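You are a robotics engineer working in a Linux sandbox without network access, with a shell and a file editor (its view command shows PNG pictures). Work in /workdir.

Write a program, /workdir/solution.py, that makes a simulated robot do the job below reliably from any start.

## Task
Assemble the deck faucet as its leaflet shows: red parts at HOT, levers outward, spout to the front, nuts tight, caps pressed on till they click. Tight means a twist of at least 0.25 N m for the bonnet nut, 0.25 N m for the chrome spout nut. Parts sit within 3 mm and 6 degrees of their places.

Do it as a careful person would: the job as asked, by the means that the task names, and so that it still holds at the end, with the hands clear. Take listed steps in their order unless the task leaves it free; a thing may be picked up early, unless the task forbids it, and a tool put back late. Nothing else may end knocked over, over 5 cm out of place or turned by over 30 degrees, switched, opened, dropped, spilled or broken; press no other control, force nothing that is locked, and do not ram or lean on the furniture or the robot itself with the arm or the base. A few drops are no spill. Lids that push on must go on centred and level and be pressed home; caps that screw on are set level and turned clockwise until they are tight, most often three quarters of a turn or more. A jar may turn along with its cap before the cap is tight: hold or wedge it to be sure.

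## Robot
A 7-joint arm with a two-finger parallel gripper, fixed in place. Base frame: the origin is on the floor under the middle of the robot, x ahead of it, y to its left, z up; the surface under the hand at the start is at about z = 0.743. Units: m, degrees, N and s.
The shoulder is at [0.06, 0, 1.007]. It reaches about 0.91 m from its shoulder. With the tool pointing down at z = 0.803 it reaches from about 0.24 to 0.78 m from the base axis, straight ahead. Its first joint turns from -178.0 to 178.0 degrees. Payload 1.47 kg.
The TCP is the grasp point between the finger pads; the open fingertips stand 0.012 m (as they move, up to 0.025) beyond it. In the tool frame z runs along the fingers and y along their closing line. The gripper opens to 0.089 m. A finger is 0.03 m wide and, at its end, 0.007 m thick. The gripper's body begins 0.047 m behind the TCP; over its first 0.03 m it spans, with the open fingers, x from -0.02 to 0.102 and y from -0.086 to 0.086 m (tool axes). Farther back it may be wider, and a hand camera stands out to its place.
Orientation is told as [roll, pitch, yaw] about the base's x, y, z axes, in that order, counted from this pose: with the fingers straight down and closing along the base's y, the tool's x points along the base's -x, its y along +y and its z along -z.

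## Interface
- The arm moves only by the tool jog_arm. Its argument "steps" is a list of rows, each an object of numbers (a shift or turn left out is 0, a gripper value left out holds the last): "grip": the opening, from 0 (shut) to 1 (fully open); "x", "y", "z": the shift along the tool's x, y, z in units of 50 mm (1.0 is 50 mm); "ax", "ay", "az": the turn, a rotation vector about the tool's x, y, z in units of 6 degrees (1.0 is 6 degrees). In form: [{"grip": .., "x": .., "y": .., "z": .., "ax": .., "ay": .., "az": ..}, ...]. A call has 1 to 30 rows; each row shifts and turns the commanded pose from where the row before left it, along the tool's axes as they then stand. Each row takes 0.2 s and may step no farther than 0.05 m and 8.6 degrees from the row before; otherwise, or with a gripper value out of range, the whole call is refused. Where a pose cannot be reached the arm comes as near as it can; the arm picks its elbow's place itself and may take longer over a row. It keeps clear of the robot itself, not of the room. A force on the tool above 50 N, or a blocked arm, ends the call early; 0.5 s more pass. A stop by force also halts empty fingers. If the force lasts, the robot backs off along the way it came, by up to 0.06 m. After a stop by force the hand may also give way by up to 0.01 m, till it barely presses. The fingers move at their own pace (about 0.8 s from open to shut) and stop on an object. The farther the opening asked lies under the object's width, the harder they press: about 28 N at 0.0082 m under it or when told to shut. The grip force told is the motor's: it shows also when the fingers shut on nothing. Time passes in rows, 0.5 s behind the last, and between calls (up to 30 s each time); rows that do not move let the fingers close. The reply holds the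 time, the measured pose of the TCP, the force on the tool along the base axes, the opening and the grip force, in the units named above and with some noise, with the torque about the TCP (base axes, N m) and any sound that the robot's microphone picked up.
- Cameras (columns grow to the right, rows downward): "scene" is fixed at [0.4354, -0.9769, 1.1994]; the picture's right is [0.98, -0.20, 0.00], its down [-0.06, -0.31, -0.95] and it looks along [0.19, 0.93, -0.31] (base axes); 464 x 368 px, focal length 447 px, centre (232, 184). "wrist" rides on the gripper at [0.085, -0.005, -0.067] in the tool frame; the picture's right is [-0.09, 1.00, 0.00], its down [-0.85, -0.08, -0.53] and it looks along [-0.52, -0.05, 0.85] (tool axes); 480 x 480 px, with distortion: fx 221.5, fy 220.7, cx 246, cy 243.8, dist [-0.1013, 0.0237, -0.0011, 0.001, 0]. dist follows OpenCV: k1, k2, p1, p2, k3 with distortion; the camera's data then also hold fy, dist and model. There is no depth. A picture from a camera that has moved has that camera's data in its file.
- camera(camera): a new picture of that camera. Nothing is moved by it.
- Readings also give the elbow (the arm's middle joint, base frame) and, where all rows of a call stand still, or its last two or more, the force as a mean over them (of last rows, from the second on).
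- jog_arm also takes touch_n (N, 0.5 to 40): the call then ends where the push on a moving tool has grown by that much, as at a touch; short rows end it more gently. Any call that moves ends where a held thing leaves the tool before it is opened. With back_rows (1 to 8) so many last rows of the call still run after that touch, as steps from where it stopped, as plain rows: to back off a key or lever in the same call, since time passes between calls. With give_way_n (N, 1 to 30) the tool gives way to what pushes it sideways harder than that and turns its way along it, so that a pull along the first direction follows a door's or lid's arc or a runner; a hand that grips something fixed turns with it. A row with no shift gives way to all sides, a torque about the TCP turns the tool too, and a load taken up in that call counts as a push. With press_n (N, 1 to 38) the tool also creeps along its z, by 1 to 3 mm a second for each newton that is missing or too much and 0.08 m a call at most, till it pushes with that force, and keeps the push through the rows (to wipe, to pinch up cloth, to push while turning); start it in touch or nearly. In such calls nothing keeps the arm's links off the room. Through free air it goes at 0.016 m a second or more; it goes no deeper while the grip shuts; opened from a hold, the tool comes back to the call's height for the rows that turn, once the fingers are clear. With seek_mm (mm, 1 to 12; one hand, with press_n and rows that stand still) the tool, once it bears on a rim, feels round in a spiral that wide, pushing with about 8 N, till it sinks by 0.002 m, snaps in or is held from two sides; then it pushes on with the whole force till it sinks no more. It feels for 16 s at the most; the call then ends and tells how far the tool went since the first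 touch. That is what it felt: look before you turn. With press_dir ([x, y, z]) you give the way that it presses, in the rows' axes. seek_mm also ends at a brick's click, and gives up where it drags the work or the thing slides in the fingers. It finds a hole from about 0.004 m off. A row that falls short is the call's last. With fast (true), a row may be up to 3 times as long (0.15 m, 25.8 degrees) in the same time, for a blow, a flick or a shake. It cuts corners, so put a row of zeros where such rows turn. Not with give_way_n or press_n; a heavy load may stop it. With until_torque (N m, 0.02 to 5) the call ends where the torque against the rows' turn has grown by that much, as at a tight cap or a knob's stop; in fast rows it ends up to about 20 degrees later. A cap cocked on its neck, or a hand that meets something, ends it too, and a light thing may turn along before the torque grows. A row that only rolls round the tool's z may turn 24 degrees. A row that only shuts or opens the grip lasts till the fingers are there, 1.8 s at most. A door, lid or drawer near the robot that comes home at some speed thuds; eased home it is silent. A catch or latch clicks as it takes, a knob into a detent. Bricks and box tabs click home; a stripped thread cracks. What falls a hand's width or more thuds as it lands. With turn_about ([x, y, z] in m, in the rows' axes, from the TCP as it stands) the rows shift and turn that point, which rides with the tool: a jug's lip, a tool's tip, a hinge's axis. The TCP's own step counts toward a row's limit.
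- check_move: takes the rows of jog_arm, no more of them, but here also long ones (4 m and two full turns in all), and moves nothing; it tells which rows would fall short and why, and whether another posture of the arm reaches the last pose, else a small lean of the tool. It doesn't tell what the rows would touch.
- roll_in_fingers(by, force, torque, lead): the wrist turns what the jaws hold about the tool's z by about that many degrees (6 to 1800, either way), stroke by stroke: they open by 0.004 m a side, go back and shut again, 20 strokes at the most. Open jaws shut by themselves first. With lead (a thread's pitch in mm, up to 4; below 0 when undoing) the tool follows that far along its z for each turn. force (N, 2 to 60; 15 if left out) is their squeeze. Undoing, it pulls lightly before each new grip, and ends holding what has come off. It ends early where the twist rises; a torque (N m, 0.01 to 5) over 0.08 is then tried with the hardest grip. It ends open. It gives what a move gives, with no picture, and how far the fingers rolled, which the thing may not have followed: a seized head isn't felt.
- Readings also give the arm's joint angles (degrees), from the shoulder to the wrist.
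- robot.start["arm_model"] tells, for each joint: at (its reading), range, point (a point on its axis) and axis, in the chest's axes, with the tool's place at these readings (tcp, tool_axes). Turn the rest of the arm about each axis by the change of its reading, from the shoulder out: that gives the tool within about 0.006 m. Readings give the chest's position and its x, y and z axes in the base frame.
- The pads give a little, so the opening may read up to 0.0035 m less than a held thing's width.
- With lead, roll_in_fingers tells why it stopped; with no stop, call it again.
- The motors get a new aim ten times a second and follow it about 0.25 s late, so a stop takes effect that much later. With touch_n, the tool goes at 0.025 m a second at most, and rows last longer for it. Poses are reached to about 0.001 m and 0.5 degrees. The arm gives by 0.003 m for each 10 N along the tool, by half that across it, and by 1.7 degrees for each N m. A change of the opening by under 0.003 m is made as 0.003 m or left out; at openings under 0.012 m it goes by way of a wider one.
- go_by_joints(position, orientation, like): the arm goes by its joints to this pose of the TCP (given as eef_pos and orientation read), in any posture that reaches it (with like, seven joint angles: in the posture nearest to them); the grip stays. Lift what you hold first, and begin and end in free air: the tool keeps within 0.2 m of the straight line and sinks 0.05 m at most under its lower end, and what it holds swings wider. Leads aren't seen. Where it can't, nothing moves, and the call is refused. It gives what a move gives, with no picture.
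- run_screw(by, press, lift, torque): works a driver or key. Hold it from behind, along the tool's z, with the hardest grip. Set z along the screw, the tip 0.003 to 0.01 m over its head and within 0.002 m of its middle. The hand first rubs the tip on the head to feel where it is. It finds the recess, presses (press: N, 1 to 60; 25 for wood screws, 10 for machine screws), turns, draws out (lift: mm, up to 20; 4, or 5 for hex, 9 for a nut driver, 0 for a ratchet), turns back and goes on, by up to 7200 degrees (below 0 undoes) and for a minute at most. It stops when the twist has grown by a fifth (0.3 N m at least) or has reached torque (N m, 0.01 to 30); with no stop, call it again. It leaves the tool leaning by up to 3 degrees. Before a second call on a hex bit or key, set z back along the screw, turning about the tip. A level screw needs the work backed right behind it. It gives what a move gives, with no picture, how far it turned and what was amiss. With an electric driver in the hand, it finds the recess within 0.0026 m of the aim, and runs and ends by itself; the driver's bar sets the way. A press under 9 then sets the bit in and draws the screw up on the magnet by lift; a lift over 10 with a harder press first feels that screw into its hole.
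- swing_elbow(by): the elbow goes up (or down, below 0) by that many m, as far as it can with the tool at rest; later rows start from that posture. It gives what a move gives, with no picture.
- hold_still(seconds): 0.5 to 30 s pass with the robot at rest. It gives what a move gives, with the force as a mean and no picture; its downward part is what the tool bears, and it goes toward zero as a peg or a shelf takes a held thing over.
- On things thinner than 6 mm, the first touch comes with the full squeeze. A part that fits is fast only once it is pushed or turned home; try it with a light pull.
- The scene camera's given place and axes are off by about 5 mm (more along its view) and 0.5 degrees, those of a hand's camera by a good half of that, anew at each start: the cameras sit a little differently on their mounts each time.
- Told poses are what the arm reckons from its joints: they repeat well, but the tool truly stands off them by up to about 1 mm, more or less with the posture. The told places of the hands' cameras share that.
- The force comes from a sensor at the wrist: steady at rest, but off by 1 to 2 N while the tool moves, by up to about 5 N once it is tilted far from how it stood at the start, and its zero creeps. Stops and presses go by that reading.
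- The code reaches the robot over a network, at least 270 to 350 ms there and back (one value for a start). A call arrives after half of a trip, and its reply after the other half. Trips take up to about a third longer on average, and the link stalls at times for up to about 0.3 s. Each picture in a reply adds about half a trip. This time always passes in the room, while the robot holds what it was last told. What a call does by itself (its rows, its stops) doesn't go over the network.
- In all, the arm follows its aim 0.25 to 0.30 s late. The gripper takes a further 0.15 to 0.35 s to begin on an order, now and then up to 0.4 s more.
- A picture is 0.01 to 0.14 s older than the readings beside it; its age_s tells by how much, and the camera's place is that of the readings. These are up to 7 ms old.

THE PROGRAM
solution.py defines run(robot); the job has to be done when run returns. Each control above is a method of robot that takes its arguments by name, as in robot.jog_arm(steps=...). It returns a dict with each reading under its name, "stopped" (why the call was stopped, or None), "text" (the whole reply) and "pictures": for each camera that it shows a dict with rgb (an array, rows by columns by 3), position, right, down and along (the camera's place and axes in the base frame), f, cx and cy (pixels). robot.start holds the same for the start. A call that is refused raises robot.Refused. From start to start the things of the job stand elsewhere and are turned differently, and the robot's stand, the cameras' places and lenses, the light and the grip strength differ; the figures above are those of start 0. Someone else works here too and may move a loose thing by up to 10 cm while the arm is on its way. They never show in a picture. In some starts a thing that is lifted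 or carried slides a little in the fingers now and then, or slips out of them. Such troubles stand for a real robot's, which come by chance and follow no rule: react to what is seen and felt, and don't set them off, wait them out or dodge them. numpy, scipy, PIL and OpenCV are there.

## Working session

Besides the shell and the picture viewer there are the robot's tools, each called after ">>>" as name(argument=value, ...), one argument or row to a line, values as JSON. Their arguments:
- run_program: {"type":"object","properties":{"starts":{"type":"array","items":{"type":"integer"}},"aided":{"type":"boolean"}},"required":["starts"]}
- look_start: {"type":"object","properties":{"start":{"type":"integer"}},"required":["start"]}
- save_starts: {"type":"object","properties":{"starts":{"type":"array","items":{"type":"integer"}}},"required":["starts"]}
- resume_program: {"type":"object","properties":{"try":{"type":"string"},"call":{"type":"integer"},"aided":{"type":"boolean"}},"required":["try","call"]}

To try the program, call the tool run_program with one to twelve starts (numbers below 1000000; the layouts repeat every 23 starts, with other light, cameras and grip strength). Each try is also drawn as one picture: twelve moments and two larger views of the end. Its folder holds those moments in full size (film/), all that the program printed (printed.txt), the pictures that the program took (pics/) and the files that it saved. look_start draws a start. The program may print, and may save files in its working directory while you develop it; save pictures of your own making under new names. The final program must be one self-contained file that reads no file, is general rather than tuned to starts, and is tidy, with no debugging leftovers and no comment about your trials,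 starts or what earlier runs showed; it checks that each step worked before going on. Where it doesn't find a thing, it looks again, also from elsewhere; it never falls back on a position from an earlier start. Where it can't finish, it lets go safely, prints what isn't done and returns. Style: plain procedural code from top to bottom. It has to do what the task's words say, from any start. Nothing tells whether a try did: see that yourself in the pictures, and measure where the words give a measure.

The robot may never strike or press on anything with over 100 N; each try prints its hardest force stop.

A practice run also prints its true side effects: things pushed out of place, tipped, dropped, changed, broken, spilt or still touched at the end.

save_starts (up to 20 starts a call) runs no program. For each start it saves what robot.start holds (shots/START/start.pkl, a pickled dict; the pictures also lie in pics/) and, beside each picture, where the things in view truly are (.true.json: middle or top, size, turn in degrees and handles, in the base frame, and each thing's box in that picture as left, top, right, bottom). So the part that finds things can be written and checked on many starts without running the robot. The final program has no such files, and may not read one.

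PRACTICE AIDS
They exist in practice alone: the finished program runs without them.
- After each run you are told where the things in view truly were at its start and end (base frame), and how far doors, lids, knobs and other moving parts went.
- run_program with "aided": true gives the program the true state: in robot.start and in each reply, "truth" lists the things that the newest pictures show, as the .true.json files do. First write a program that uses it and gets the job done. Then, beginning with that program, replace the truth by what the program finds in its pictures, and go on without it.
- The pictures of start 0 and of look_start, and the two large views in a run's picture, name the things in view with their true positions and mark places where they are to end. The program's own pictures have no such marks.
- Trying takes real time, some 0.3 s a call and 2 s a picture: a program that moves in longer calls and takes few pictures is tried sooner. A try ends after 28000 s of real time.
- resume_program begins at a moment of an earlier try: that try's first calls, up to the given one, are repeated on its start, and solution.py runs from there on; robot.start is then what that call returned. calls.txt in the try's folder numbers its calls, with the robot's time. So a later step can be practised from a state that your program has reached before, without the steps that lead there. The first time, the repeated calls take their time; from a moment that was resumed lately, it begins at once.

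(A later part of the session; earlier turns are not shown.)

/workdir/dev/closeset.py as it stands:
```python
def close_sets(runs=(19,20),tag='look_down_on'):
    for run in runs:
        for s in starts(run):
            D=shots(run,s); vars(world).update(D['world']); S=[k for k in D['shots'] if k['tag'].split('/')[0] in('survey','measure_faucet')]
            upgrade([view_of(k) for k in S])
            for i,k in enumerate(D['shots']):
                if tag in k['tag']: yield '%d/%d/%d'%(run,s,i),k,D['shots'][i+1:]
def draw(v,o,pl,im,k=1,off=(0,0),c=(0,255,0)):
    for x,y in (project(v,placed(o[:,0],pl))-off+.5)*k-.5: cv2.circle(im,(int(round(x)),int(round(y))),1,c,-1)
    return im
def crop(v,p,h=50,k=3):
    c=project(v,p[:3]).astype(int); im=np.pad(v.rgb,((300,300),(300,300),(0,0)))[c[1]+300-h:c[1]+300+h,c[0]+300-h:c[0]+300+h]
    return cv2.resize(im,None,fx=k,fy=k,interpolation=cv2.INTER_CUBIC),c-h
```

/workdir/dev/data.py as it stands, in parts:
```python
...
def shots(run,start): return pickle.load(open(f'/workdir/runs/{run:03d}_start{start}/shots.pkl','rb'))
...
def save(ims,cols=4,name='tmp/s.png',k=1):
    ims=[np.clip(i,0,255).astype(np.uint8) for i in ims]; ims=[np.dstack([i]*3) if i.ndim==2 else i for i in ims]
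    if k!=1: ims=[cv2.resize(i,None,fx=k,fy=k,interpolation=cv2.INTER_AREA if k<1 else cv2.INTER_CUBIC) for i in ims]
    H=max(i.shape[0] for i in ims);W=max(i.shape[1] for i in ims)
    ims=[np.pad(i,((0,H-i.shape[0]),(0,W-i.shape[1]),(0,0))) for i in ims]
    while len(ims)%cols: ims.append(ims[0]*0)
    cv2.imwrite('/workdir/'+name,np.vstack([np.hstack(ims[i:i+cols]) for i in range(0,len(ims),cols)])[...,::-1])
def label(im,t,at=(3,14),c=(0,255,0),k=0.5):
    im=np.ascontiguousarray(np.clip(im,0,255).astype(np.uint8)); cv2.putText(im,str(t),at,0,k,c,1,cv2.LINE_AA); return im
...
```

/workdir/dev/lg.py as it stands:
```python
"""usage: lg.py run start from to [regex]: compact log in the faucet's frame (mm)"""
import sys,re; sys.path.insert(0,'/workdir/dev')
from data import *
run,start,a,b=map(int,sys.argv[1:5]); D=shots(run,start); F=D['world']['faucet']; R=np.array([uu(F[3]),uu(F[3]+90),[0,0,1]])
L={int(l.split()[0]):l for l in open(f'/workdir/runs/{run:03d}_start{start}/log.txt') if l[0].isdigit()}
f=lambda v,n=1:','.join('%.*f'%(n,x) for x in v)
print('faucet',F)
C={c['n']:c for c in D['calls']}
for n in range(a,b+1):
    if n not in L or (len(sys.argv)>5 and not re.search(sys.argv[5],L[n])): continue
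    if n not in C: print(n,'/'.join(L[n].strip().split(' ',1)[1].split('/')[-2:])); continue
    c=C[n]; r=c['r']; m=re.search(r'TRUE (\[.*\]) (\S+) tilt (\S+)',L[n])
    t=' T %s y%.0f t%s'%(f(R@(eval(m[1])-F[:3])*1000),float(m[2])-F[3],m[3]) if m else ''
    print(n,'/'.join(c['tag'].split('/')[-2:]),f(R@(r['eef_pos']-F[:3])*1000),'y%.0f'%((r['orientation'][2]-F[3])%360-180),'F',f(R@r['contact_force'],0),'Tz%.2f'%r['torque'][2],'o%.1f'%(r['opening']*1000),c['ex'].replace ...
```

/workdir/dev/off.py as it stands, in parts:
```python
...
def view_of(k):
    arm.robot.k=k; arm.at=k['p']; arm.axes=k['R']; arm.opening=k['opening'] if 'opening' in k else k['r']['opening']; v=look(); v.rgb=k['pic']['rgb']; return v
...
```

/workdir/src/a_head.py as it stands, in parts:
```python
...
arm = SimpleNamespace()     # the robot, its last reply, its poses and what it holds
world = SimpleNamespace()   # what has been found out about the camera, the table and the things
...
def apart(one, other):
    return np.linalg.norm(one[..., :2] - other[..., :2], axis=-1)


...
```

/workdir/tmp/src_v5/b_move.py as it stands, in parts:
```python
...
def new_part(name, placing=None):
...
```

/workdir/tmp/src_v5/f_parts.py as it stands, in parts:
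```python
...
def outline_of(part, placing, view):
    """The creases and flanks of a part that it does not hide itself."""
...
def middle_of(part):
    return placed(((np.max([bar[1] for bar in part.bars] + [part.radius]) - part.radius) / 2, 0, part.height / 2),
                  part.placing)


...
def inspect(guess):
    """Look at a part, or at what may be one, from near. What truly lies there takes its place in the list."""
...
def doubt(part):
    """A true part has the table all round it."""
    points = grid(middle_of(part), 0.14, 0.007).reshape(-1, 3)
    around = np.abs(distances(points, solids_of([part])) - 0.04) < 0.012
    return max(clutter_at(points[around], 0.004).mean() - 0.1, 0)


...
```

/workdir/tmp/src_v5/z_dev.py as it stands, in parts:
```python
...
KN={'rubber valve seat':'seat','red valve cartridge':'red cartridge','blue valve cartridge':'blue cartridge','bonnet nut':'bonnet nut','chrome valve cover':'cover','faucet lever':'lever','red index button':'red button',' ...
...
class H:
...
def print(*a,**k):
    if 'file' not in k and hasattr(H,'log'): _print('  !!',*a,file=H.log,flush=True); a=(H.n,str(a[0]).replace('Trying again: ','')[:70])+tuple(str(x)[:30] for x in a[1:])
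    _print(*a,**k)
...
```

>>> run_program(
  starts=[64,65,66,67,68,69,70,71,72,73,74,75],
  aided=true,
)

```text
start 64: the program ran to its end; ended at 567 s after 229 calls; force stops 0; side effects: none; picture: runs/036_start64/film.png
truly, at the start (base frame, m): rubber valve seat middle [0.537, 0.368, 0.748], turned -104.0 degrees; red valve cartridge middle [0.593, 0.451, 0.766], turned -45.0 degrees; chrome valve cover middle [0.693, 0.331, 0.756], turned -90.0 degrees; faucet lever middle [0.631, 0.549, 0.748], turned -30.0 degrees; white bearing ring middle [0.595, 0.169, 0.744], turned -69.0 degrees; rubber valve seat middle [0.596, -0.121, 0.748], turned -96.0 degrees; blue valve cartridge middle [0.72, -0.042, 0.766], turned -90.0 degrees; chrome valve cover middle [0.814, -0.144, 0.756], turned -40.0 degrees; faucet lever middle [0.6, -0.318, 0.748], turned 42.0 degrees; white bearing ring middle [0.675, -0.052, 0.744], turned -50.0 degrees; swing spout middle [0.541, 0.109, 0.774], turned 8.0 degrees; bonnet nut middle [0.617, 0.363, 0.748], turned -77.0 degrees; red index button middle [0.546, -0.208, 0.747], turned -91.0 degrees; bonnet nut middle [0.676, -0.206, 0.748], turned -58.0 degrees; blue index button middle [0.603, 0.277, 0.747], turned -59.0 degrees; chrome spout nut middle [0.65, 0.468, 0.746], turned -70.0 degrees
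truly, at the end (base frame, m): rubber valve seat middle [0.537, 0.368, 0.748], turned -104.0 degrees; red valve cartridge middle [0.593, 0.451, 0.766], turned -45.0 degrees; chrome valve cover middle [0.431, 0.365, 0.756], turned -73.0 degrees; faucet lever middle [0.631, 0.549, 0.748], turned -30.0 degrees; white bearing ring middle [0.499, 0.28, 0.744], turned -55.0 degrees; rubber valve seat middle [0.596, -0.121, 0.748], turned -96.0 degrees; blue valve cartridge middle [0.664, -0.103, 0.766], turned -94.0 degrees; chrome valve cover middle [0.801, -0.051, 0.763], turned 113.0 degrees; faucet lever middle [0.6, -0.318, 0.748], turned 42.0 degrees; white bearing ring middle [0.494, -0.072, 0.744], turned -54.0 degrees; swing spout middle [0.541, 0.109, 0.774], turned 8.0 degrees; bonnet nut middle [0.617, 0.363, 0.748], turned -77.0 degrees; red index button middle [0.546, -0.208, 0.747], turned -91.0 degrees; bonnet nut middle [0.676, -0.206, 0.748], turned -58.0 degrees; blue index button middle [0.426, 0.207, 0.747], turned -57.0 degrees; chrome spout nut middle [0.493, 0.472, 0.746], turned -61.0 degrees
154 the cover slipped out of the fingers.
225 Stopped: the cover was not found. Not done: seat at HOT, seat at COLD, red

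start 65: the program ran to its end; ended at 1412 s after 584 calls; force stops 0; side effects: none; picture: runs/036_start65/film.png
truly, at the start (base frame, m): rubber valve seat middle [0.578, 0.119, 0.749], turned -106.0 degrees; red valve cartridge middle [0.724, 0.248, 0.769], turned -89.0 degrees; chrome valve cover middle [0.754, 0.139, 0.758], turned -92.0 degrees; faucet lever middle [0.66, 0.341, 0.749], turned -28.0 degrees; white bearing ring middle [0.477, 0.07, 0.745], turned -135.0 degrees; rubber valve seat middle [0.514, -0.297, 0.749], turned -101.0 degrees; blue valve cartridge middle [0.671, -0.251, 0.769], turned -127.0 degrees; chrome valve cover middle [0.834, -0.308, 0.758], turned -115.0 degrees; faucet lever middle [0.586, -0.426, 0.749], turned 27.0 degrees; white bearing ring middle [0.501, -0.23, 0.745], turned -95.0 degrees; swing spout middle [0.538, -0.063, 0.778], turned -5.0 degrees; bonnet nut middle [0.65, 0.123, 0.749], turned -85.0 degrees; red index button middle [0.434, -0.307, 0.747], turned -119.0 degrees; bonnet nut middle [0.623, -0.364, 0.749], turned -72.0 degrees; blue index button middle [0.462, 0.176, 0.747], turned -97.0 degrees; chrome spout nut middle [0.844, 0.187, 0.747], turned -111.0 degrees
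truly, at the end (base frame, m): chrome valve cover middle [0.665, 0.04, 0.835], turned -107.0 degrees; faucet lever middle [0.666, 0.067, 0.862], turned 90.0 degrees; white bearing ring middle [0.665, -0.067, 0.875], turned -147.0 degrees; chrome valve cover middle [0.664, -0.173, 0.835], turned -93.0 degrees; faucet lever middle [0.663, -0.201, 0.862], turned -91.0 degrees; white bearing ring middle [0.665, -0.067, 0.831], turned -78.0 degrees; swing spout middle [0.595, -0.065, 0.859], turned -91.0 degrees; red index button middle [0.665, 0.04, 0.877], turned -78.0 degrees; blue index button middle [0.663, -0.173, 0.877], turned -122.0 degrees; chrome spout nut middle [0.664, -0.067, 0.885], turned 167.0 degrees; black dome cap middle [0.664, -0.067, 0.901], turned -101.0 degrees; faucet leaflet middle [0.9, -0.048, 0.864], turned -92.0 degrees
82 the arm did not get where it was sent.

start 66: the program ran to its end; ended at 1101 s after 469 calls; force stops 0; side effects: none; picture: runs/036_start66/film.png
truly, at the start (base frame, m): rubber valve seat middle [0.592, 0.088, 0.758], turned -84.0 degrees; red valve cartridge middle [0.635, -0.32, 0.777], turned -78.0 degrees; faucet lever middle [0.605, 0.244, 0.758], turned -21.0 degrees; white bearing ring middle [0.511, 0.04, 0.754], turned -57.0 degrees; rubber valve seat middle [0.537, -0.356, 0.758], turned -75.0 degrees; blue valve cartridge middle [0.652, 0.198, 0.777], turned -113.0 degrees; chrome valve cover middle [0.724, -0.419, 0.766], turned -145.0 degrees; faucet lever middle [0.627, -0.516, 0.758], turned -17.0 degrees; white bearing ring middle [0.449, -0.315, 0.754], turned -97.0 degrees; swing spout middle [0.52, -0.126, 0.786], turned -6.0 degrees; bonnet nut middle [0.646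, 0.091, 0.757], turned -87.0 degrees; red index button middle [0.715, 0.134, 0.756], turned -60.0 degrees; bonnet nut middle [0.617, -0.408, 0.757], turned -117.0 degrees; blue index button middle [0.495, 0.101, 0.756], turned -99.0 degrees; chrome spout nut middle [0.535, -0.462, 0.756], turned -76.0 degrees; black dome cap middle [0.695, -0.316, 0.758], turned -105.0 degrees
truly, at the end (base frame, m): chrome valve cover middle [0.65, -0.035, 0.843], turned -115.0 degrees; faucet lever middle [0.653, -0.009, 0.869], turned 84.0 degrees; white bearing ring middle [0.64, -0.139, 0.839], turned -67.0 degrees; chrome valve cover middle [0.63, -0.244, 0.843], turned -120.0 degrees; faucet lever middle [0.626, -0.27, 0.869], turned -96.0 degrees; white bearing ring middle [0.64, -0.14, 0.882], turned -64.0 degrees; swing spout middle [0.572, -0.132, 0.867], turned -96.0 degrees; red index button middle [0.65, -0.036, 0.884], turned -75.0 degrees; blue index button middle [0.629, -0.243, 0.884], turned -118.0 degrees; chrome spout nut middle [0.639, -0.139, 0.892], turned 138.0 degrees; black dome cap middle [0.639, -0.139, 0.907], turned -54.0 degrees; faucet leaflet middle [0.867, -0.126, 0.887], turned -95.0 degrees

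start 67: the program ran to its end; ended at 1360 s after 577 calls; force stops 0; side effects: none; picture: runs/036_start67/film.png
truly, at the start (base frame, m): rubber valve seat middle [0.448, -0.016, 0.744], turned -83.0 degrees; red valve cartridge middle [0.691, -0.329, 0.763], turned -44.0 degrees; chrome valve cover middle [0.668, 0.033, 0.752], turned -96.0 degrees; faucet lever middle [0.818, 0.165, 0.744], turned -44.0 degrees; white bearing ring middle [0.51, -0.066, 0.74], turned -113.0 degrees; rubber valve seat middle [0.474, -0.281, 0.744], turned -88.0 degrees; blue valve cartridge middle [0.665, 0.126, 0.763], turned 179.0 degrees; chrome valve cover middle [0.554, -0.425, 0.752], turned -125.0 degrees; faucet lever middle [0.626, -0.578, 0.744], turned 11.0 degrees; white bearing ring middle [0.429, -0.272, 0.74], turned -103.0 degrees; swing spout middle [0.512, -0.177, 0.771], turned -18.0 degrees; bonnet nut middle [0.77, 0.055, 0.744], turned -132.0 degrees; red index button middle [0.405, -0.496, 0.743], turned -93.0 degrees; bonnet nut middle [0.541, -0.521, 0.744], turned -82.0 degrees; blue index button middle [0.604, 0.142, 0.743], turned -88.0 degrees; chrome spout nut middle [0.657, -0.028, 0.742], turned -84.0 degrees
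truly, at the end (base frame, m): chrome valve cover middle [0.657, -0.11, 0.828], turned -107.0 degrees; faucet lever middle [0.662, -0.086, 0.853], turned 77.0 degrees; white bearing ring middle [0.634, -0.208, 0.824], turned -81.0 degrees; chrome valve cover middle [0.613, -0.305, 0.828], turned -95.0 degrees; faucet lever middle [0.607, -0.331, 0.853], turned -103.0 degrees; white bearing ring middle [0.635, -0.208, 0.865], turned -80.0 degrees; swing spout middle [0.571, -0.193, 0.851], turned -104.0 degrees; red index button middle [0.656, -0.111, 0.868], turned -52.0 degrees; blue index button middle [0.612, -0.305, 0.868], turned -119.0 degrees; chrome spout nut middle [0.634, -0.208, 0.875], turned 169.0 degrees; black dome cap middle [0.634, -0.208, 0.89], turned -86.0 degrees; faucet leaflet middle [0.867, -0.288, 0.876], turned -105.0 degrees
120 the fingers did not close on the cap.
129 the fingers did not close on the cap.
138 the fingers did not close on the cap.
145 the fingers met something over the cap.
148 the cap is not where it was.

start 68: the program ran to its end; ended at 917 s after 389 calls; force stops 0; side effects: none; picture: runs/036_start68/film.png
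truly, at the start (base frame, m): rubber valve seat middle [0.611, 0.1, 0.745], turned -77.0 degrees; red valve cartridge middle [0.635, -0.309, 0.763], turned -99.0 degrees; chrome valve cover middle [0.726, 0.067, 0.752], turned -81.0 degrees; faucet lever middle [0.599, 0.246, 0.745], turned -11.0 degrees; white bearing ring middle [0.601, -0.004, 0.741], turned -109.0 degrees; rubber valve seat middle [0.442, -0.292, 0.745], turned -64.0 degrees; blue valve cartridge middle [0.671, 0.086, 0.763], turned -106.0 degrees; chrome valve cover middle [0.709, -0.439, 0.752], turned -121.0 degrees; faucet lever middle [0.73, -0.535, 0.745], turned 35.0 degrees; white bearing ring middle [0.446, -0.2, 0.741], turned -88.0 degrees; swing spout middle [0.531, -0.133, 0.772], turned -6.0 degrees; bonnet nut middle [0.737, -0.006, 0.744], turned -111.0 degrees; red index button middle [0.553, -0.443, 0.743], turned -68.0 degrees; bonnet nut middle [0.59, -0.501, 0.744], turned -100.0 degrees; blue index button middle [0.672, 0.145, 0.743], turned -96.0 degrees; chrome spout nut middle [0.756, 0.135, 0.743], turned -57.0 degrees
truly, at the end (base frame, m): red valve cartridge middle [0.66, -0.047, 0.843], turned -96.0 degrees; chrome valve cover middle [0.661, -0.046, 0.828], turned -96.0 degrees; faucet lever middle [0.599, 0.246, 0.745], turned -11.0 degrees; white bearing ring middle [0.518, 0.056, 0.741], turned -101.0 degrees; blue valve cartridge middle [0.64, -0.246, 0.843], turned -96.0 degrees; chrome valve cover middle [0.401, -0.394, 0.761], turned 63.0 degrees; faucet lever middle [0.401, -0.456, 0.745], turned 17.0 degrees; white bearing ring middle [0.446, -0.2, 0.741], turned -88.0 degrees; swing spout middle [0.531, -0.133, 0.772], turned -6.0 degrees; red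 index button middle [0.553, -0.443, 0.743], turned -68.0 degrees; bonnet nut middle [0.64, -0.246, 0.832], turned 64.0 degrees; blue index button middle [0.672, 0.145, 0.743], turned -96.0 degrees; chrome spout nut middle [0.756, 0.135, 0.743], turned -57.0 degrees; black dome cap middle [0.457, -0.526, 0.745], turned -126.0 degrees; black power lead middle [0.661, 0.317, 0.743]; green plug middle [0.568, 0.506, 0.744], turned 174.0 degrees
323 the cover slipped out of the fingers.
385 Stopped: the cover was not found. Not done: cover at COLD, lever at HOT, l

start 69: the program ran to its end; ended at 1199 s after 492 calls; force stops 0; side effects: none; picture: runs/036_start69/film.png
truly, at the start (base frame, m): rubber valve seat middle [0.52, 0.131, 0.751], turned -129.0 degrees; red valve cartridge middle [0.633, -0.301, 0.769], turned -86.0 degrees; chrome valve cover middle [0.72, 0.17, 0.759], turned -69.0 degrees; faucet lever middle [0.672, 0.382, 0.751], turned 19.0 degrees; white bearing ring middle [0.488, 0.096, 0.747], turned -87.0 degrees; rubber valve seat middle [0.661, 0.277, 0.751], turned -112.0 degrees; blue valve cartridge middle [0.601, 0.222, 0.769], turned -102.0 degrees; chrome valve cover middle [0.877, -0.268, 0.759], turned -99.0 degrees; faucet lever middle [0.805, -0.418, 0.751], turned 30.0 degrees; white bearing ring middle [0.549, -0.323, 0.747], turned -39.0 degrees; swing spout middle [0.55, -0.047, 0.778], turned 5.0 degrees; bonnet nut middle [0.615, 0.168, 0.75], turned -56.0 degrees; red index button middle [0.559, -0.214, 0.749], turned -90.0 degrees; bonnet nut middle [0.693, -0.356, 0.75], turned -75.0 degrees; blue index button middle [0.657, -0.242, 0.749], turned -104.0 degrees; chrome spout nut middle [0.839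, -0.217, 0.749], turned -55.0 degrees
truly, at the end (base frame, m): chrome valve cover middle [0.663, 0.061, 0.835], turned -109.0 degrees; faucet lever middle [0.66, 0.087, 0.86], turned 95.0 degrees; white bearing ring middle [0.67, -0.04, 0.831], turned -101.0 degrees; chrome valve cover middle [0.679, -0.14, 0.835], turned -79.0 degrees; faucet lever middle [0.681, -0.166, 0.86], turned -85.0 degrees; white bearing ring middle [0.671, -0.04, 0.872], turned -2.0 degrees; swing spout middle [0.605, -0.043, 0.858], turned -87.0 degrees; red index button middle [0.662, 0.061, 0.875], turned -58.0 degrees; blue index button middle [0.679, -0.14, 0.875], turned -139.0 degrees; chrome spout nut middle [0.67, -0.04, 0.882], turned -62.0 degrees; black dome cap middle [0.67, -0.04, 0.897], turned -106.0 degrees; faucet leaflet middle [0.886, 0.052, 0.88], turned -83.0 degrees

start 70: the program ran to its end; ended at 1378 s after 560 calls; force stops 0; side effects: none; picture: runs/036_start70/film.png
truly, at the start (base frame, m): rubber valve seat middle [0.524, -0.353, 0.747], turned -82.0 degrees; red valve cartridge middle [0.726, 0.041, 0.765], turned -71.0 degrees; chrome valve cover middle [0.676, -0.041, 0.755], turned -103.0 degrees; faucet lever middle [0.672, 0.115, 0.747], turned 2.0 degrees; white bearing ring middle [0.51, -0.007, 0.744], turned -71.0 degrees; rubber valve seat middle [0.436, -0.347, 0.747], turned -137.0 degrees; blue valve cartridge middle [0.616, -0.41, 0.765], turned -174.0 degrees; chrome valve cover middle [0.527, -0.474, 0.755], turned -107.0 degrees; faucet lever middle [0.604, -0.635, 0.747], turned -27.0 degrees; white bearing ring middle [0.463, -0.125, 0.744], turned -113.0 degrees; swing spout middle [0.513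, -0.198, 0.774], turned -15.0 degrees; red index button middle [0.403, -0.415, 0.746], turned -95.0 degrees; bonnet nut middle [0.569, -0.419, 0.747], turned -110.0 degrees; blue index button middle [0.558, 0.024, 0.746], turned -78.0 degrees; chrome spout nut middle [0.817, 0.032, 0.745], turned -77.0 degrees; black dome cap middle [0.675, -0.453, 0.747], turned -111.0 degrees
truly, at the end (base frame, m): chrome valve cover middle [0.654, -0.137, 0.83], turned -112.0 degrees; faucet lever middle [0.66, -0.113, 0.855], turned 74.0 degrees; white bearing ring middle [0.629, -0.231, 0.866], turned -90.0 degrees; chrome valve cover middle [0.604, -0.325, 0.83], turned -78.0 degrees; faucet lever middle [0.597, -0.349, 0.855], turned -105.0 degrees; white bearing ring middle [0.628, -0.231, 0.826], turned -116.0 degrees; swing spout middle [0.568, -0.214, 0.853], turned -106.0 degrees; red index button middle [0.654, -0.137, 0.869], turned -61.0 degrees; blue index button middle [0.603, -0.325, 0.869], turned -98.0 degrees; chrome spout nut middle [0.628, -0.231, 0.876], turned -21.0 degrees; black dome cap middle [0.628, -0.231, 0.89], turned -91.0 degrees; faucet leaflet middle [0.849, -0.259, 0.87], turned -106.0 degrees
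89 the cover is no longer where it was.
92 the cover is not where it was.

start 71: the program ran to its end; ended at 1359 s after 543 calls; force stops 0; side effects: none; picture: runs/036_start71/film.png
truly, at the start (base frame, m): rubber valve seat middle [0.749, -0.226, 0.739], turned 74.0 degrees; red valve cartridge middle [0.676, -0.301, 0.759], turned 122.0 degrees; chrome valve cover middle [0.598, -0.237, 0.748], turned 84.0 degrees; faucet lever middle [0.618, -0.429, 0.739], turned 159.0 degrees; white bearing ring middle [0.814, -0.204, 0.735], turned 101.0 degrees; rubber valve seat middle [0.697, 0.106, 0.739], turned 90.0 degrees; blue valve cartridge middle [0.545, 0.083, 0.759], turned 35.0 degrees; chrome valve cover middle [0.57, 0.283, 0.748], turned 79.0 degrees; faucet lever middle [0.433, 0.322, 0.739], turned 175.0 degrees; white bearing ring middle [0.771, 0.127, 0.735], turned 111.0 degrees; swing spout middle [0.763, -0.005, 0.769], turned -171.0 degrees; bonnet nut middle [0.671, -0.213, 0.738], turned 100.0 degrees; red index button middle [0.559, 0.164, 0.737], turned 87.0 degrees; bonnet nut middle [0.634, 0.205, 0.738], turned 80.0 degrees; blue index button middle [0.771, -0.348, 0.737], turned 98.0 degrees; chrome spout nut middle [0.716, 0.308, 0.737], turned 92.0 degrees
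truly, at the end (base frame, m): chrome valve cover middle [0.661, -0.13, 0.826], turned 94.0 degrees; faucet lever middle [0.665, -0.158, 0.853], turned -82.0 degrees; white bearing ring middle [0.644, -0.021, 0.867], turned 124.0 degrees; chrome valve cover middle [0.629, 0.087, 0.826], turned 59.0 degrees; faucet lever middle [0.624, 0.115, 0.853], turned 99.0 degrees; white bearing ring middle [0.644, -0.021, 0.821], turned 106.0 degrees; swing spout middle [0.715, -0.012, 0.851], turned 97.0 degrees; red index button middle [0.661, -0.129, 0.87], turned 81.0 degrees; blue index button middle [0.628, 0.087, 0.87], turned 135.0 degrees; chrome spout nut middle [0.644, -0.021, 0.878], turned 35.0 degrees; black dome cap middle [0.644, -0.021, 0.894], turned 165.0 degrees; faucet leaflet middle [0.412, -0.04, 0.871], turned 96.0 degrees

start 72: the program ran to its end; ended at 1437 s after 582 calls; force stops 0; side effects: none; picture: runs/036_start72/film.png
truly, at the start (base frame, m): rubber valve seat middle [0.573, -0.048, 0.747], turned -125.0 degrees; red valve cartridge middle [0.538, -0.434, 0.767], turned -74.0 degrees; chrome valve cover middle [0.705, 0.015, 0.756], turned -67.0 degrees; faucet lever middle [0.599, 0.253, 0.747], turned -32.0 degrees; white bearing ring middle [0.47, -0.021, 0.743], turned -101.0 degrees; rubber valve seat middle [0.569, -0.331, 0.747], turned -70.0 degrees; blue valve cartridge middle [0.654, 0.07, 0.767], turned -139.0 degrees; chrome valve cover middle [0.772, -0.426, 0.756], turned -108.0 degrees; faucet lever middle [0.724, -0.541, 0.747], turned -26.0 degrees; white bearing ring middle [0.524, 0.087, 0.743], turned -78.0 degrees; swing spout middle [0.514, -0.148, 0.776], turned -8.0 degrees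; bonnet nut middle [0.389, -0.331, 0.746], turned -67.0 degrees; red index button middle [0.62, 0.01, 0.745], turned -71.0 degrees; bonnet nut middle [0.554, -0.485, 0.746], turned -125.0 degrees; blue index button middle [0.457, -0.282, 0.745], turned -101.0 degrees; chrome spout nut middle [0.748, 0.12, 0.745], turned -130.0 degrees
truly, at the end (base frame, m): chrome valve cover middle [0.649, -0.061, 0.833], turned -78.0 degrees; faucet lever middle [0.652, -0.033, 0.86], turned 82.0 degrees; white bearing ring middle [0.632, -0.168, 0.829], turned -110.0 degrees; chrome valve cover middle [0.617, -0.275, 0.833], turned -84.0 degrees; faucet lever middle [0.611, -0.302, 0.86], turned -99.0 degrees; white bearing ring middle [0.632, -0.168, 0.873], turned -101.0 degrees; swing spout middle [0.563, -0.157, 0.858], turned -99.0 degrees; red index button middle [0.648, -0.061, 0.876], turned -79.0 degrees; blue index button middle [0.616, -0.275, 0.876], turned -90.0 degrees; chrome spout nut middle [0.632, -0.168, 0.884], turned -135.0 degrees; black dome cap middle [0.632, -0.168, 0.9], turned -48.0 degrees; faucet leaflet middle [0.872, -0.146, 0.88], turned -95.0 degrees
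234 the bonnet nut slipped out of the fingers.
360 the lever slipped out of the fingers.

start 73: the program ran to its end; ended at 1316 s after 556 calls; force stops 0; side effects: none; picture: runs/036_start73/film.png
truly, at the start (base frame, m): rubber valve seat middle [0.58, 0.192, 0.743], turned -137.0 degrees; red valve cartridge middle [0.669, 0.229, 0.761], turned -75.0 degrees; chrome valve cover middle [0.714, 0.11, 0.751], turned -68.0 degrees; faucet lever middle [0.652, 0.297, 0.743], turned 11.0 degrees; white bearing ring middle [0.471, -0.048, 0.739], turned -90.0 degrees; rubber valve seat middle [0.613, -0.227, 0.743], turned -120.0 degrees; blue valve cartridge middle [0.645, -0.336, 0.761], turned -140.0 degrees; chrome valve cover middle [0.739, -0.36, 0.751], turned -89.0 degrees; faucet lever middle [0.698, -0.465, 0.743], turned -8.0 degrees; white bearing ring middle [0.459, -0.155, 0.739], turned -115.0 degrees; swing spout middle [0.552, -0.083, 0.769], turned 1.0 degrees; bonnet nut middle [0.65, 0.09, 0.743], turned -46.0 degrees; red index button middle [0.526, -0.257, 0.742], turned -77.0 degrees; bonnet nut middle [0.716, -0.265, 0.743], turned -76.0 degrees; blue index button middle [0.574, 0.105, 0.742], turned -62.0 degrees; chrome spout nut middle [0.763, 0.255, 0.741], turned -82.0 degrees
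truly, at the end (base frame, m): chrome valve cover middle [0.672, 0.014, 0.825], turned -113.0 degrees; faucet lever middle [0.672, 0.039, 0.85], turned 88.0 degrees; chrome valve cover middle [0.675, -0.179, 0.825], turned -71.0 degrees; faucet lever middle [0.674, -0.204, 0.85], turned -90.0 degrees; white bearing ring middle [0.673, -0.083, 0.861], turned -99.0 degrees; swing spout middle [0.61, -0.083, 0.848], turned -90.0 degrees; red index button middle [0.671, 0.014, 0.864], turned -47.0 degrees; blue index button middle [0.674, -0.179, 0.864], turned -71.0 degrees; chrome spout nut middle [0.672, -0.083, 0.871], turned 93.0 degrees; black dome cap middle [0.672, -0.083, 0.885], turned -51.0 degrees; faucet leaflet middle [0.884, -0.022, 0.862], turned -91.0 degrees
115 the bonnet nut slipped out of the fingers.
179 the cover slipped out of the fingers.

start 74: the program ran to its end; ended at 1301 s after 528 calls; force stops 0; side effects: none; picture: runs/036_start74/film.png
truly, at the start (base frame, m): rubber valve seat middle [0.501, 0.026, 0.748], turned -92.0 degrees; red valve cartridge middle [0.625, -0.367, 0.767], turned -74.0 degrees; chrome valve cover middle [0.734, 0.037, 0.756], turned -97.0 degrees; faucet lever middle [0.782, 0.216, 0.748], turned -10.0 degrees; white bearing ring middle [0.58, -0.031, 0.744], turned -92.0 degrees; rubber valve seat middle [0.572, -0.3, 0.748], turned -119.0 degrees; blue valve cartridge middle [0.65, 0.118, 0.767], turned -126.0 degrees; chrome valve cover middle [0.672, -0.46, 0.756], turned -141.0 degrees; faucet lever middle [0.619, -0.626, 0.748], turned 17.0 degrees; white bearing ring middle [0.467, -0.254, 0.744], turned -76.0 degrees; swing spout middle [0.521, -0.162, 0.775], turned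 -16.0 degrees; bonnet nut middle [0.678, 0.018, 0.747], turned -114.0 degrees; red index button middle [0.481, -0.406, 0.746], turned -74.0 degrees; bonnet nut middle [0.586, -0.421, 0.747], turned -83.0 degrees; blue index button middle [0.47, 0.081, 0.746], turned -138.0 degrees; chrome spout nut middle [0.755, 0.162, 0.746], turned -83.0 degrees
truly, at the end (base frame, m): chrome valve cover middle [0.662, -0.081, 0.832], turned -107.0 degrees; faucet lever middle [0.667, -0.055, 0.858], turned 80.0 degrees; white bearing ring middle [0.649, -0.182, 0.828], turned 126.0 degrees; chrome valve cover middle [0.636, -0.282, 0.832], turned -113.0 degrees; faucet lever middle [0.632, -0.309, 0.858], turned -97.0 degrees; white bearing ring middle [0.649, -0.182, 0.87], turned -79.0 degrees; swing spout middle [0.584, -0.171, 0.855], turned -99.0 degrees; red index button middle [0.662, -0.081, 0.873], turned -40.0 degrees; blue index button middle [0.635, -0.283, 0.873], turned -158.0 degrees; chrome spout nut middle [0.649, -0.182, 0.88], turned -165.0 degrees; black dome cap middle [0.649, -0.182, 0.895], turned -102.0 degrees; faucet leaflet middle [0.871, -0.208, 0.875], turned -101.0 degrees

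start 75: the program ran to its end; ended at 1099 s after 467 calls; force stops 0; side effects: none; picture: runs/036_start75/film.png
truly, at the start (base frame, m): rubber valve seat middle [0.516, 0.264, 0.741], turned -83.0 degrees; red valve cartridge middle [0.567, 0.37, 0.76], turned -61.0 degrees; chrome valve cover middle [0.676, 0.269, 0.749], turned -62.0 degrees; faucet lever middle [0.53, 0.417, 0.741], turned 6.0 degrees; white bearing ring middle [0.595, 0.123, 0.737], turned -76.0 degrees; rubber valve seat middle [0.621, -0.214, 0.741], turned -64.0 degrees; blue valve cartridge middle [0.705, -0.155, 0.76], turned -108.0 degrees; chrome valve cover middle [0.878, -0.163, 0.749], turned -84.0 degrees; faucet lever middle [0.767, -0.33, 0.741], turned -10.0 degrees; white bearing ring middle [0.591, -0.099, 0.737], turned -60.0 degrees; swing spout middle [0.549, 0.048, 0.769], turned 13.0 degrees; bonnet nut middle [0.595, 0.295, 0.741], turned -87.0 degrees; red index button middle [0.484, -0.136, 0.739], turned -92.0 degrees; bonnet nut middle [0.73, -0.215, 0.741], turned -91.0 degrees; blue index button middle [0.43, 0.248, 0.739], turned -117.0 degrees; chrome spout nut middle [0.653, 0.389, 0.739], turned -69.0 degrees
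truly, at the end (base frame, m): chrome valve cover middle [0.645, 0.172, 0.825], turned -97.0 degrees; faucet lever middle [0.639, 0.198, 0.851], turned 102.0 degrees; white bearing ring middle [0.667, 0.072, 0.864], turned -76.0 degrees; chrome valve cover middle [0.689, -0.028, 0.825], turned -86.0 degrees; faucet lever middle [0.695, -0.053, 0.851], turned -77.0 degrees; white bearing ring middle [0.666, 0.072, 0.821], turned -33.0 degrees; swing spout middle [0.601, 0.059, 0.849], turned -78.0 degrees; red index button middle [0.644, 0.172, 0.866], turned -59.0 degrees; blue index button middle [0.689, -0.028, 0.866], turned -138.0 degrees; chrome spout nut middle [0.666, 0.072, 0.874], turned 144.0 degrees; black dome cap middle [0.666, 0.072, 0.889], turned -96.0 degrees; faucet leaflet middle [0.879, 0.134, 0.865], turned -74.0 degrees
```

```bash
cd /workdir; python3 dev/end.py 36
```

```text
36 64 0 
36 65 17 sea+0 sea+0 car+1 car+1 nut+1 nut+1 cov+1 cov+1 lev+1 lev+1 but+0 but+0 rin+1 rin+2 spo+1 nut+1 cap+1
36 66 17 sea-1 sea-1 car-0 car-0 nut-1 nut-1 cov+0 cov+0 lev-0 lev-0 but-0 but-0 rin+0 rin+1 spo+1 nut+1 cap+0
36 67 17 sea-1 sea-1 car-0 car-0 nut-1 nut-1 cov-0 cov-0 lev-1 lev-1 but+0 but+0 rin-0 rin+0 spo+0 nut+0 cap+1
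36 68 7 sea-0 sea-0 car+1 car+1 nut+1 nut+1 cov+1
36 69 17 sea+1 sea+1 car+1 car+1 nut+1 nut+1 cov+2 cov+2 lev+1 lev+1 but+2 but+2 rin+2 rin+2 spo+2y-2 nut+2 cap+2
36 70 17 sea-0 sea-0 car-0 car-0 nut+0 nut+0 cov+0 cov+0 lev+0 lev+0 but+0 but+0 rin+0 rin+0 spo+1 nut+1 cap+0
36 71 17 sea-1 sea-1 car-1 car-1 nut-1 nut-1 cov-0 cov-0 lev-1 lev-1 but-0 but-0 rin-1 rin+0 spo-0y-2 nut+0 cap+0
36 72 17 sea+0 sea+0 car+0 car+0 nut+0 nut+0 cov+0 cov+0 lev-0 lev-0 but+0 but+0 rin+1 rin+1 spo+1 nut+1 cap+1
36 73 17 sea-1 sea-1 car+0 car+0 nut-0 nut-0 cov-0 cov-0 lev+0 lev+0y-3 but+0 but+0 rin+1 rin+0 spo+1 nut+1 cap+1
36 74 17 sea-2 sea-2 car-1 car-1 nut-1 nut-1 cov-1 cov-1 lev-1 lev-1y-2 but-1 but-1 rin-1 rin-1 spo-1 nut-1 cap-1
36 75 17 sea-0 sea-0 car+1 car-0 nut+0 nut+0 cov+0 cov+0 lev+0 lev+0 but+1 but+1 rin+0 rin+2 spo+1 nut+1 cap+1
```

```bash
cd /workdir; cat dev/pics.py | head -30; cat dev/guess.py; cat dev/off.py; sed -n '/slipped/,$p' runs/036_start68/log.txt | grep -E 'guess|!!' | cut -c1-170; echo; sed -n '/slipped/,$p' runs/036_start64/log.txt | grep -E 'guess|!!' | cut -c1-170; python3 dev/lg.py 36 68 319 326; python3 dev/lg.py 36 64 150 157
```

```text
"""pics.py run:start:call ... : the pictures at these calls, with the part's outline"""
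exec(open('dev/off.py').read()); exec(open('dev/closeset.py').read())
ims=[]; K=float(sys.argv[1])
for a in sys.argv[2:]:
    run,s,n=map(int,a.split(':')); D=shots(run,s); vars(world).update(D['world']); k=[k for k in D['shots'] if k['n']<=n][-1]; v=view_of(k)
    if K<=1 or not k['part']: ims.append(label(cv2.resize(v.rgb,(390,390)),a)); continue
    p=new_part(*k['part']); im,off=crop(v,middle_of(p),int(195/K),K); ims.append(label(draw(v,outline_of(p,p.placing,v),p.placing,im,K,off),a))
save(ims,min(4,len(ims)))
"""guess.py names run:start... : rank of the true places among the guesses"""
exec(open('dev/off.py').read())
names=sys.argv[1].split(',')
for a in sys.argv[2:]:
    run,s=map(int,a.split(':')); D=shots(run,s); vars(world).update(D['world']); arm.shoulder=D['arm']['shoulder']
    world.fixed=world.fixed[:7]; world.done=0; world.loose=[]; world.stocked=False; world.upset=set()
    S=[k for k in D['shots'] if 'survey' in k['tag']]; V=[view_of(k) for k in S]; map_table(V)
    T=[t for k in S for t in k['truth'] if t['name'] in KN]
    out=[]
    def inspect(g):
        ok=any(KN[t['name']]==g.name and apart(tplacing(t),g.placing)<0.02 for t in T)
        out.append('%s%s %.2f c%.2f d%.2f'%('*'*ok,g.name[:6],g.likeness,doubt(g),apart(g.placing,world.faucet)))
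    missing=lambda:names
    search(V); print(a,' | '.join(out[:5]))
import sys; sys.path.insert(0,'/workdir/dev')
from data import *
exec(open('/workdir/solution.py').read())
class Fake:
    def camera(s,camera): return dict(pictures=dict(wrist=s.k['pic']))
arm.robot=Fake(); arm.shoulder=np.array([0.06,0,1.007]); arm.held=None
def view_of(k):
    arm.robot.k=k; arm.at=k['p']; arm.axes=k['R']; arm.opening=k['opening'] if 'opening' in k else k['r']['opening']; v=look(); v.rgb=k['pic']['rgb']; return v
straighten=lambda p:0
  !! Trying again: the cover slipped out of the fingers.
  guess cover 0.85 [ 0.391 -0.406] -> cover r90 m1.48 l0.81 q0.14 e-10 [18. 27.] | cover r180 m0.98 l0.64 q0.12 e-30 [10. 14.]
  guess cover 0.67 [0.697 0.358] -> cap r0 m1.38 l0.75 q0.25 e0 [ 1. 10.] | cover r180 m0.86 l0.61 q0.13 e-25 [3. 1.]
  guess cover 0.83 [ 0.389 -0.403] -> cover r90 m1.48 l0.81 q0.14 e-10 [ 5. -1.] | cap r0 m1.10 l0.70 q0.18 e-3 [21. 13.]
  guess cover 0.67 [0.695 0.358] -> cap r0 m1.40 l0.76 q0.28 e1 [ 4. 11.] | cover r180 m0.90 l0.61 q0.13 e-25 [5. 1.]
  guess cover 0.86 [ 0.394 -0.407] -> cover r90 m1.47 l0.80 q0.13 e-11 [-2.  3.] | cover r180 m0.98 l0.63 q0.15 e-24 [ 6. 13.]
  guess cover 0.71 [0.7   0.356] -> cap r0 m1.37 l0.74 q0.25 e0 [-1. 14.] | cover r180 m0.91 l0.61 q0.13 e-26 [0. 3.]
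  !! Stopped: the cover was not found. Not done: cover at COLD, lever at HOT, lever at COLD, red button at HOT, blue button at COLD, ring at the post, spout at the post, 

  !! Trying again: the cover slipped out of the fingers.
  guess cover 0.77 [ 0.823 -0.047] -> cover r90 m1.62 l0.87 q0.29 e2 [-21.  13.] | cover r180 m0.84 l0.57 q0.25 e0 [-17.  -2.]
  guess cover 0.64 [0.585 0.562] -> cap r0 m1.38 l0.78 q0.30 e1 [ 2. 24.] | cap r0 m1.35 l0.73 q0.23 e0 [-7. 30.]
  guess cover 0.76 [ 0.821 -0.045] -> cover r90 m1.61 l0.87 q0.28 e1 [-20.   9.] | cover r180 m0.81 l0.57 q0.19 e-8 [-18.  -5.]
  guess cover 0.73 [ 0.741 -0.1  ] -> cap r0 m1.81 l0.93 q0.76 e17 [ 2. -5.] | seat r0 m1.27 l0.75 q0.34 e4 [ 1. -8.]
  guess cover 0.61 [0.578 0.582] -> cap r0 m1.44 l0.79 q0.30 e1 [10.  5.] | cap r0 m1.32 l0.73 q0.23 e0 [-0.  9.]
  guess cover 0.55 [0.841 0.29 ] -> 
  guess cover 0.77 [ 0.823 -0.047] -> cover r90 m1.61 l0.87 q0.29 e2 [-21.  11.] | cover r180 m0.81 l0.56 q0.24 e-1 [-17.  -4.]
  guess cover 0.73 [ 0.741 -0.105] -> cap r0 m1.84 l0.94 q0.79 e22 [ 2. -0.] | seat r0 m1.27 l0.75 q0.34 e4 [0. 1.]
  guess cover 0.59 [0.836 0.292] -> 
  guess cover 0.58 [0.568 0.585] -> cap r0 m1.46 l0.79 q0.34 e2 [19.  2.] | cap r0 m1.35 l0.73 q0.26 e0 [9. 7.]
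  guess cover 0.57 [ 0.731 -0.102] -> cap r0 m1.82 l0.94 q0.77 e19 [12. -3.] | seat r0 m1.27 l0.75 q0.35 e4 [14. -5.]
  !! Stopped: the cover was not found. Not done: seat at HOT, seat at COLD, red cartridge at HOT, blue cartridge at COLD, bonnet nut at HOT, bonnet nut at COLD, cover at 
faucet [ 0.65   -0.1466  0.7963 -5.6033  0.      0.      0.9919]
319 take/move -114.5,-186.1,-1.8 y-30 F 0,-0,-0 Tz0.01 o60.4  T -113.4,-185.4,-44.3 y-116 t0
320 take/feel_towards -113.9,-186.2,-27.4 y-30 F 0,-1,-0 Tz0.00 o60.4  T -113.4,-185.4,-44.3 y-116 t0
321 close_on/set_grip -114.0,-186.2,-27.2 y-30 F -0,-1,0 Tz0.00 o47.9  T -113.3,-186.3,-43.3 y-116 t0
322 take/move -114.3,-186.1,6.9 y-30 F 0,-0,-1 Tz0.01 o47.9  T -114.3,-186.4,-9.3 y-116 t0
323 set_on/travel -52.5,-144.9,117.6 y-14 F -0,-1,-0 Tz0.02 o5.3 row 8: the held thing left the tool T -175.3,-149.2,-35.3 y69 t90
324 back_off -52.6,-144.9,117.7 y-14 F 0,-1,-0 Tz0.01 o0.0 
325 look_from/travel -247.3,-370.6,299.3 y-52 F 0,-0,-0 Tz0.01 o88.7 
326 find_missing/look_from picture 63
faucet [0.6608 0.1222 0.7992 7.5683 0.     0.     0.9306]
150 take/move 118.0,-285.2,1.9 y-20 F 0,0,0 Tz0.00 o57.7  T 116.8,-284.1,-43.2 y-48 t0
151 take/feel_towards 117.6,-285.4,-23.7 y-20 F 0,-0,0 Tz0.02 o57.7  T 116.8,-284.1,-43.2 y-48 t0
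152 close_on/set_grip 117.6,-285.4,-23.8 y-20 F 0,-0,0 Tz0.02 o45.2  T 116.8,-284.1,-43.2 y-48 t0
153 take/move 117.1,-284.4,9.0 y-20 F 0,-1,-0 Tz0.02 o45.2  T 116.0,-283.0,-11.2 y-48 t0
154 set_aside/travel -25.7,-205.2,56.6 y-17 F -0,-0,0 Tz0.02 o11.3 row 10: the held thing left the tool T 114.5,-188.0,-35.2 y-45 t94
155 back_off -25.4,-205.7,56.8 y-17 F -0,-0,0 Tz0.02 o0.0 
156 look_from/travel -167.3,-415.1,300.3 y-40 F -0,-0,0 Tz0.01 o88.7 
157 find_missing/look_from picture 48
```

```bash
cd /workdir; cat dev/closeset.py; cat dev/reinspect.py; cat dev/reg.py; grep -n -B1 'cover r90' runs/036_start68/log.txt runs/036_start64/log.txt | grep picture | cut -c1-140
```

```text
def close_sets(runs=(19,20),tag='look_down_on'):
    for run in runs:
        for s in starts(run):
            D=shots(run,s); vars(world).update(D['world']); S=[k for k in D['shots'] if k['tag'].split('/')[0] in('survey','measure_faucet')]
            upgrade([view_of(k) for k in S])
            for i,k in enumerate(D['shots']):
                if tag in k['tag']: yield '%d/%d/%d'%(run,s,i),k,D['shots'][i+1:]
def draw(v,o,pl,im,k=1,off=(0,0),c=(0,255,0)):
    for x,y in (project(v,placed(o[:,0],pl))-off+.5)*k-.5: cv2.circle(im,(int(round(x)),int(round(y))),1,c,-1)
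    return im
def crop(v,p,h=50,k=3):
    c=project(v,p[:3]).astype(int); im=np.pad(v.rgb,((300,300),(300,300),(0,0)))[c[1]+300-h:c[1]+300+h,c[0]+300-h:c[0]+300+h]
    return cv2.resize(im,None,fx=k,fy=k,interpolation=cv2.INTER_CUBIC),c-h
"""reinspect.py run:start[:calls,..] : run inspect again on the stored close views"""
exec(open('dev/off.py').read())
import collections,os
R=collections.defaultdict(list)
def DEBUG(g,f): H.found=sorted(f,key=lambda p:-p.merit)
for a in sys.argv[1:]:
    a=a.split(':'); run,s=int(a[0]),int(a[1]); D=shots(run,s); vars(world).update(D['world']); arm.shoulder=D['arm']['shoulder']
    world.fixed=world.fixed[:7]; world.done=0
    for k in D['shots']:
        if 'look_down_on' not in k['tag'] or (len(a)>2 and str(k['n']) not in a[2].split(',')): continue
        if len(a)==2 and k['part'][0] not in os.environ.get('K','spout').split(','): continue
        world.loose=[]; v=view_of(k); look_down_on=lambda g:v; b=inspect(new_part(*k['part']))
        T=[t for t in k['truth'] if b and KN.get(t['name'])==b.name]; e=''
        if T:
            p=min((tplacing(t) for t in T),key=lambda p:apart(p,b.placing)); e='err %s %.0f'%(((b.placing-p)[:3]*1000).round(1),wrap(b.placing[3]-p[3]))
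        print(run,s,k['n'],k['part'][0],'->',b and b.name,' | '.join('%s t%d r%d m%.2f l%.2f q%.2f'%(p.name,*p.placing[4:6],p.merit,p.likeness,p.sharpness) for p in ([b] if b else [])+[p for p in H.found if p is not b][:1]),e)
"""reg.py kinds-regex [python to exec]: inspect on the stored close views ('none' = no true part there)"""
import os; os.environ['OMP_NUM_THREADS']=os.environ['OPENBLAS_NUM_THREADS']='1'
exec(open('dev/off.py').read())
import collections,re,multiprocessing as mp; cv2.setNumThreads(0)
def DEBUG(g,f): H.found=sorted(f,key=lambda p:-p.merit)
if len(sys.argv)>2: exec(sys.argv[2])
SETS=pickle.load(open('tmp/close.pkl','rb'))
def one(i):
    global look_down_on
    run,s,W,A,K=SETS[i]; vars(world).update(W); world.done=0; world.stocked=False; world.upset=W.get('upset',set()); arm.shoulder=A['shoulder']; out=[]
    if 'clutter' not in W: world.clutter=np.zeros((9,9),np.float32); world.clutter_corner=np.zeros(3)
    if run in(25,26,27) and not os.environ.get('TOP'): return []
    for k in K:
        g=new_part(*k['part']); T=[t for t in k['truth'] if t['name'] in KN and apart(np.array(t['centre']),middle_of(g))<0.03]
        T=T and min(T,key=lambda t:apart(np.array(t['centre']),middle_of(g))); name=KN[T['name']] if T else 'none'
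        if not re.search(sys.argv[1],name): continue
        world.loose=[]; v=view_of(k); look_down_on=lambda g:v; b=inspect(g)
        F=H.found; mine=[p for p in F if p.name==name]; other=[p for p in F if p.name!=name]
        out.append((name+'~'*bool(T and T['tilt']>20),'%d:%d:%d'%(run,s,k['n']),b and b.name,(mine[0].merit if mine else 0)-(other[0].merit if other else 0),(mine or other or [0])[0] and (mine or other)[0].likeness+(mine or other)[0].sharpness,mine and mine[0].likeness or 0,b and T and apart(b.placing,tplacing(T))*1000 or 0))
    return out
R=collections.defaultdict(list)
for o in mp.Pool(2).map(one,range(len(SETS)),1):
    for x in o: R[x[0]].append(x)
for n,v in sorted(R.items()):
    a=np.array([x[3:] for x in v],float); bad=[x[1:3] for x in v if (x[2] or 'none')!=n.strip('~')]
    print(n,len(v),'margin',np.sort(a[:,0])[:3].round(2),'l+q',(np.sort(a[:,1])[:3] if n!='none' else np.sort(a[:,1])[-5:]).round(2),'l %.2f'%a[:,2].mean(),'err %.1f/%.1f'%(a[:,3].mean(),a[:,3].max()),bad)
runs/036_start68/log.txt-413-342 fit/fetch/find_missing/search/inspect/look_down_on/look_from picture 71
runs/036_start68/log.txt-435-362 fit/fetch/find_missing/search/inspect/look_down_on/look_from picture 81
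runs/036_start68/log.txt-458-383 fit/fetch/find_missing/search/inspect/look_down_on/look_from picture 91
runs/036_start64/log.txt-211-173 bring_within_reach/find_missing/search/inspect/look_down_on/look_from picture 56
runs/036_start64/log.txt-233-193 bring_within_reach/find_missing/search/inspect/look_down_on/look_from picture 66
runs/036_start64/log.txt-261-217 bring_within_reach/find_missing/search/inspect/look_down_on/look_from picture 78
```

```bash
cd /workdir; cat > dev/top.py <<'EOF'
"""top.py run:start:call ... : inspect again, draw the best candidate"""
exec(open('dev/off.py').read()); exec(open('dev/closeset.py').read())
def DEBUG(g,f): H.found=sorted(f,key=lambda p:-p.merit)
ims=[]
for a in sys.argv[1:]:
    run,s,n=map(int,a.split(':')); D=shots(run,s); vars(world).update(D['world']); arm.shoulder=D['arm']['shoulder']; k=[k for k in D['shots'] if k['n']<=n][-1]; v=view_of(k)
    world.loose=[]; world.done=0; world.upset={k['part'][0]}; world.fixed=world.fixed[:7]
    if 'clutter' not in D['world']: world.clutter=np.zeros((9,9),np.float32); world.clutter_corner=np.zeros(3)
    look_down_on=lambda g:v; b=inspect(new_part(*k['part'])); p=H.found[0]
    print(a,b and b.name,' | '.join('%s t%d r%d m%.2f l%.2f q%.2f d%.2f'%(p.name,*p.placing[4:6],p.merit,p.likeness,p.sharpness,doubt(p)) for p in H.found[:2]),middle_of(p),p.placing[3].round(),[(t['centre'],t['yaw'],t['tilt']) for t in k['truth'] if KN.get(t['name'])==p.name and apart(np.array(t['centre']),p.placing)<0.06])
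    im,off=crop(v,middle_of(p),65,3); ims+=[im.copy(),label(draw(v,outline_of(p,p.placing,v),p.placing,im,3,off),a)]
save(ims,4)
EOF
python3 dev/top.py 36:68:342 36:64:173 36:68:362 36:64:193
```

```text
36:68:342 None cover t0 r90 m1.48 l0.81 q0.14 d0.00 | spout nut t0 r0 m1.32 l0.65 q0.15 d0.00 [ 0.4014 -0.3931  0.7605] 331.0 [([0.401, -0.394, 0.761], 63.0, 90)]
36:64:173 None cover t0 r90 m1.62 l0.87 q0.29 d0.00 | spout nut t0 r0 m1.27 l0.64 q0.29 d0.00 [ 0.8061 -0.0482  0.7621] 17.0 [([0.801, -0.051, 0.763], 113.0, 90)]
36:68:362 None cover t0 r90 m1.47 l0.81 q0.14 d0.00 | spout nut t0 r0 m1.32 l0.65 q0.14 d0.00 [ 0.402  -0.39    0.7605] 150.0 [([0.401, -0.394, 0.761], 63.0, 90)]
36:64:193 None cover t0 r90 m1.61 l0.87 q0.28 d0.00 | spout nut t0 r0 m1.27 l0.64 q0.30 d0.00 [ 0.8066 -0.0496  0.7621] 21.0 [([0.801, -0.051, 0.763], 113.0, 90)]
```

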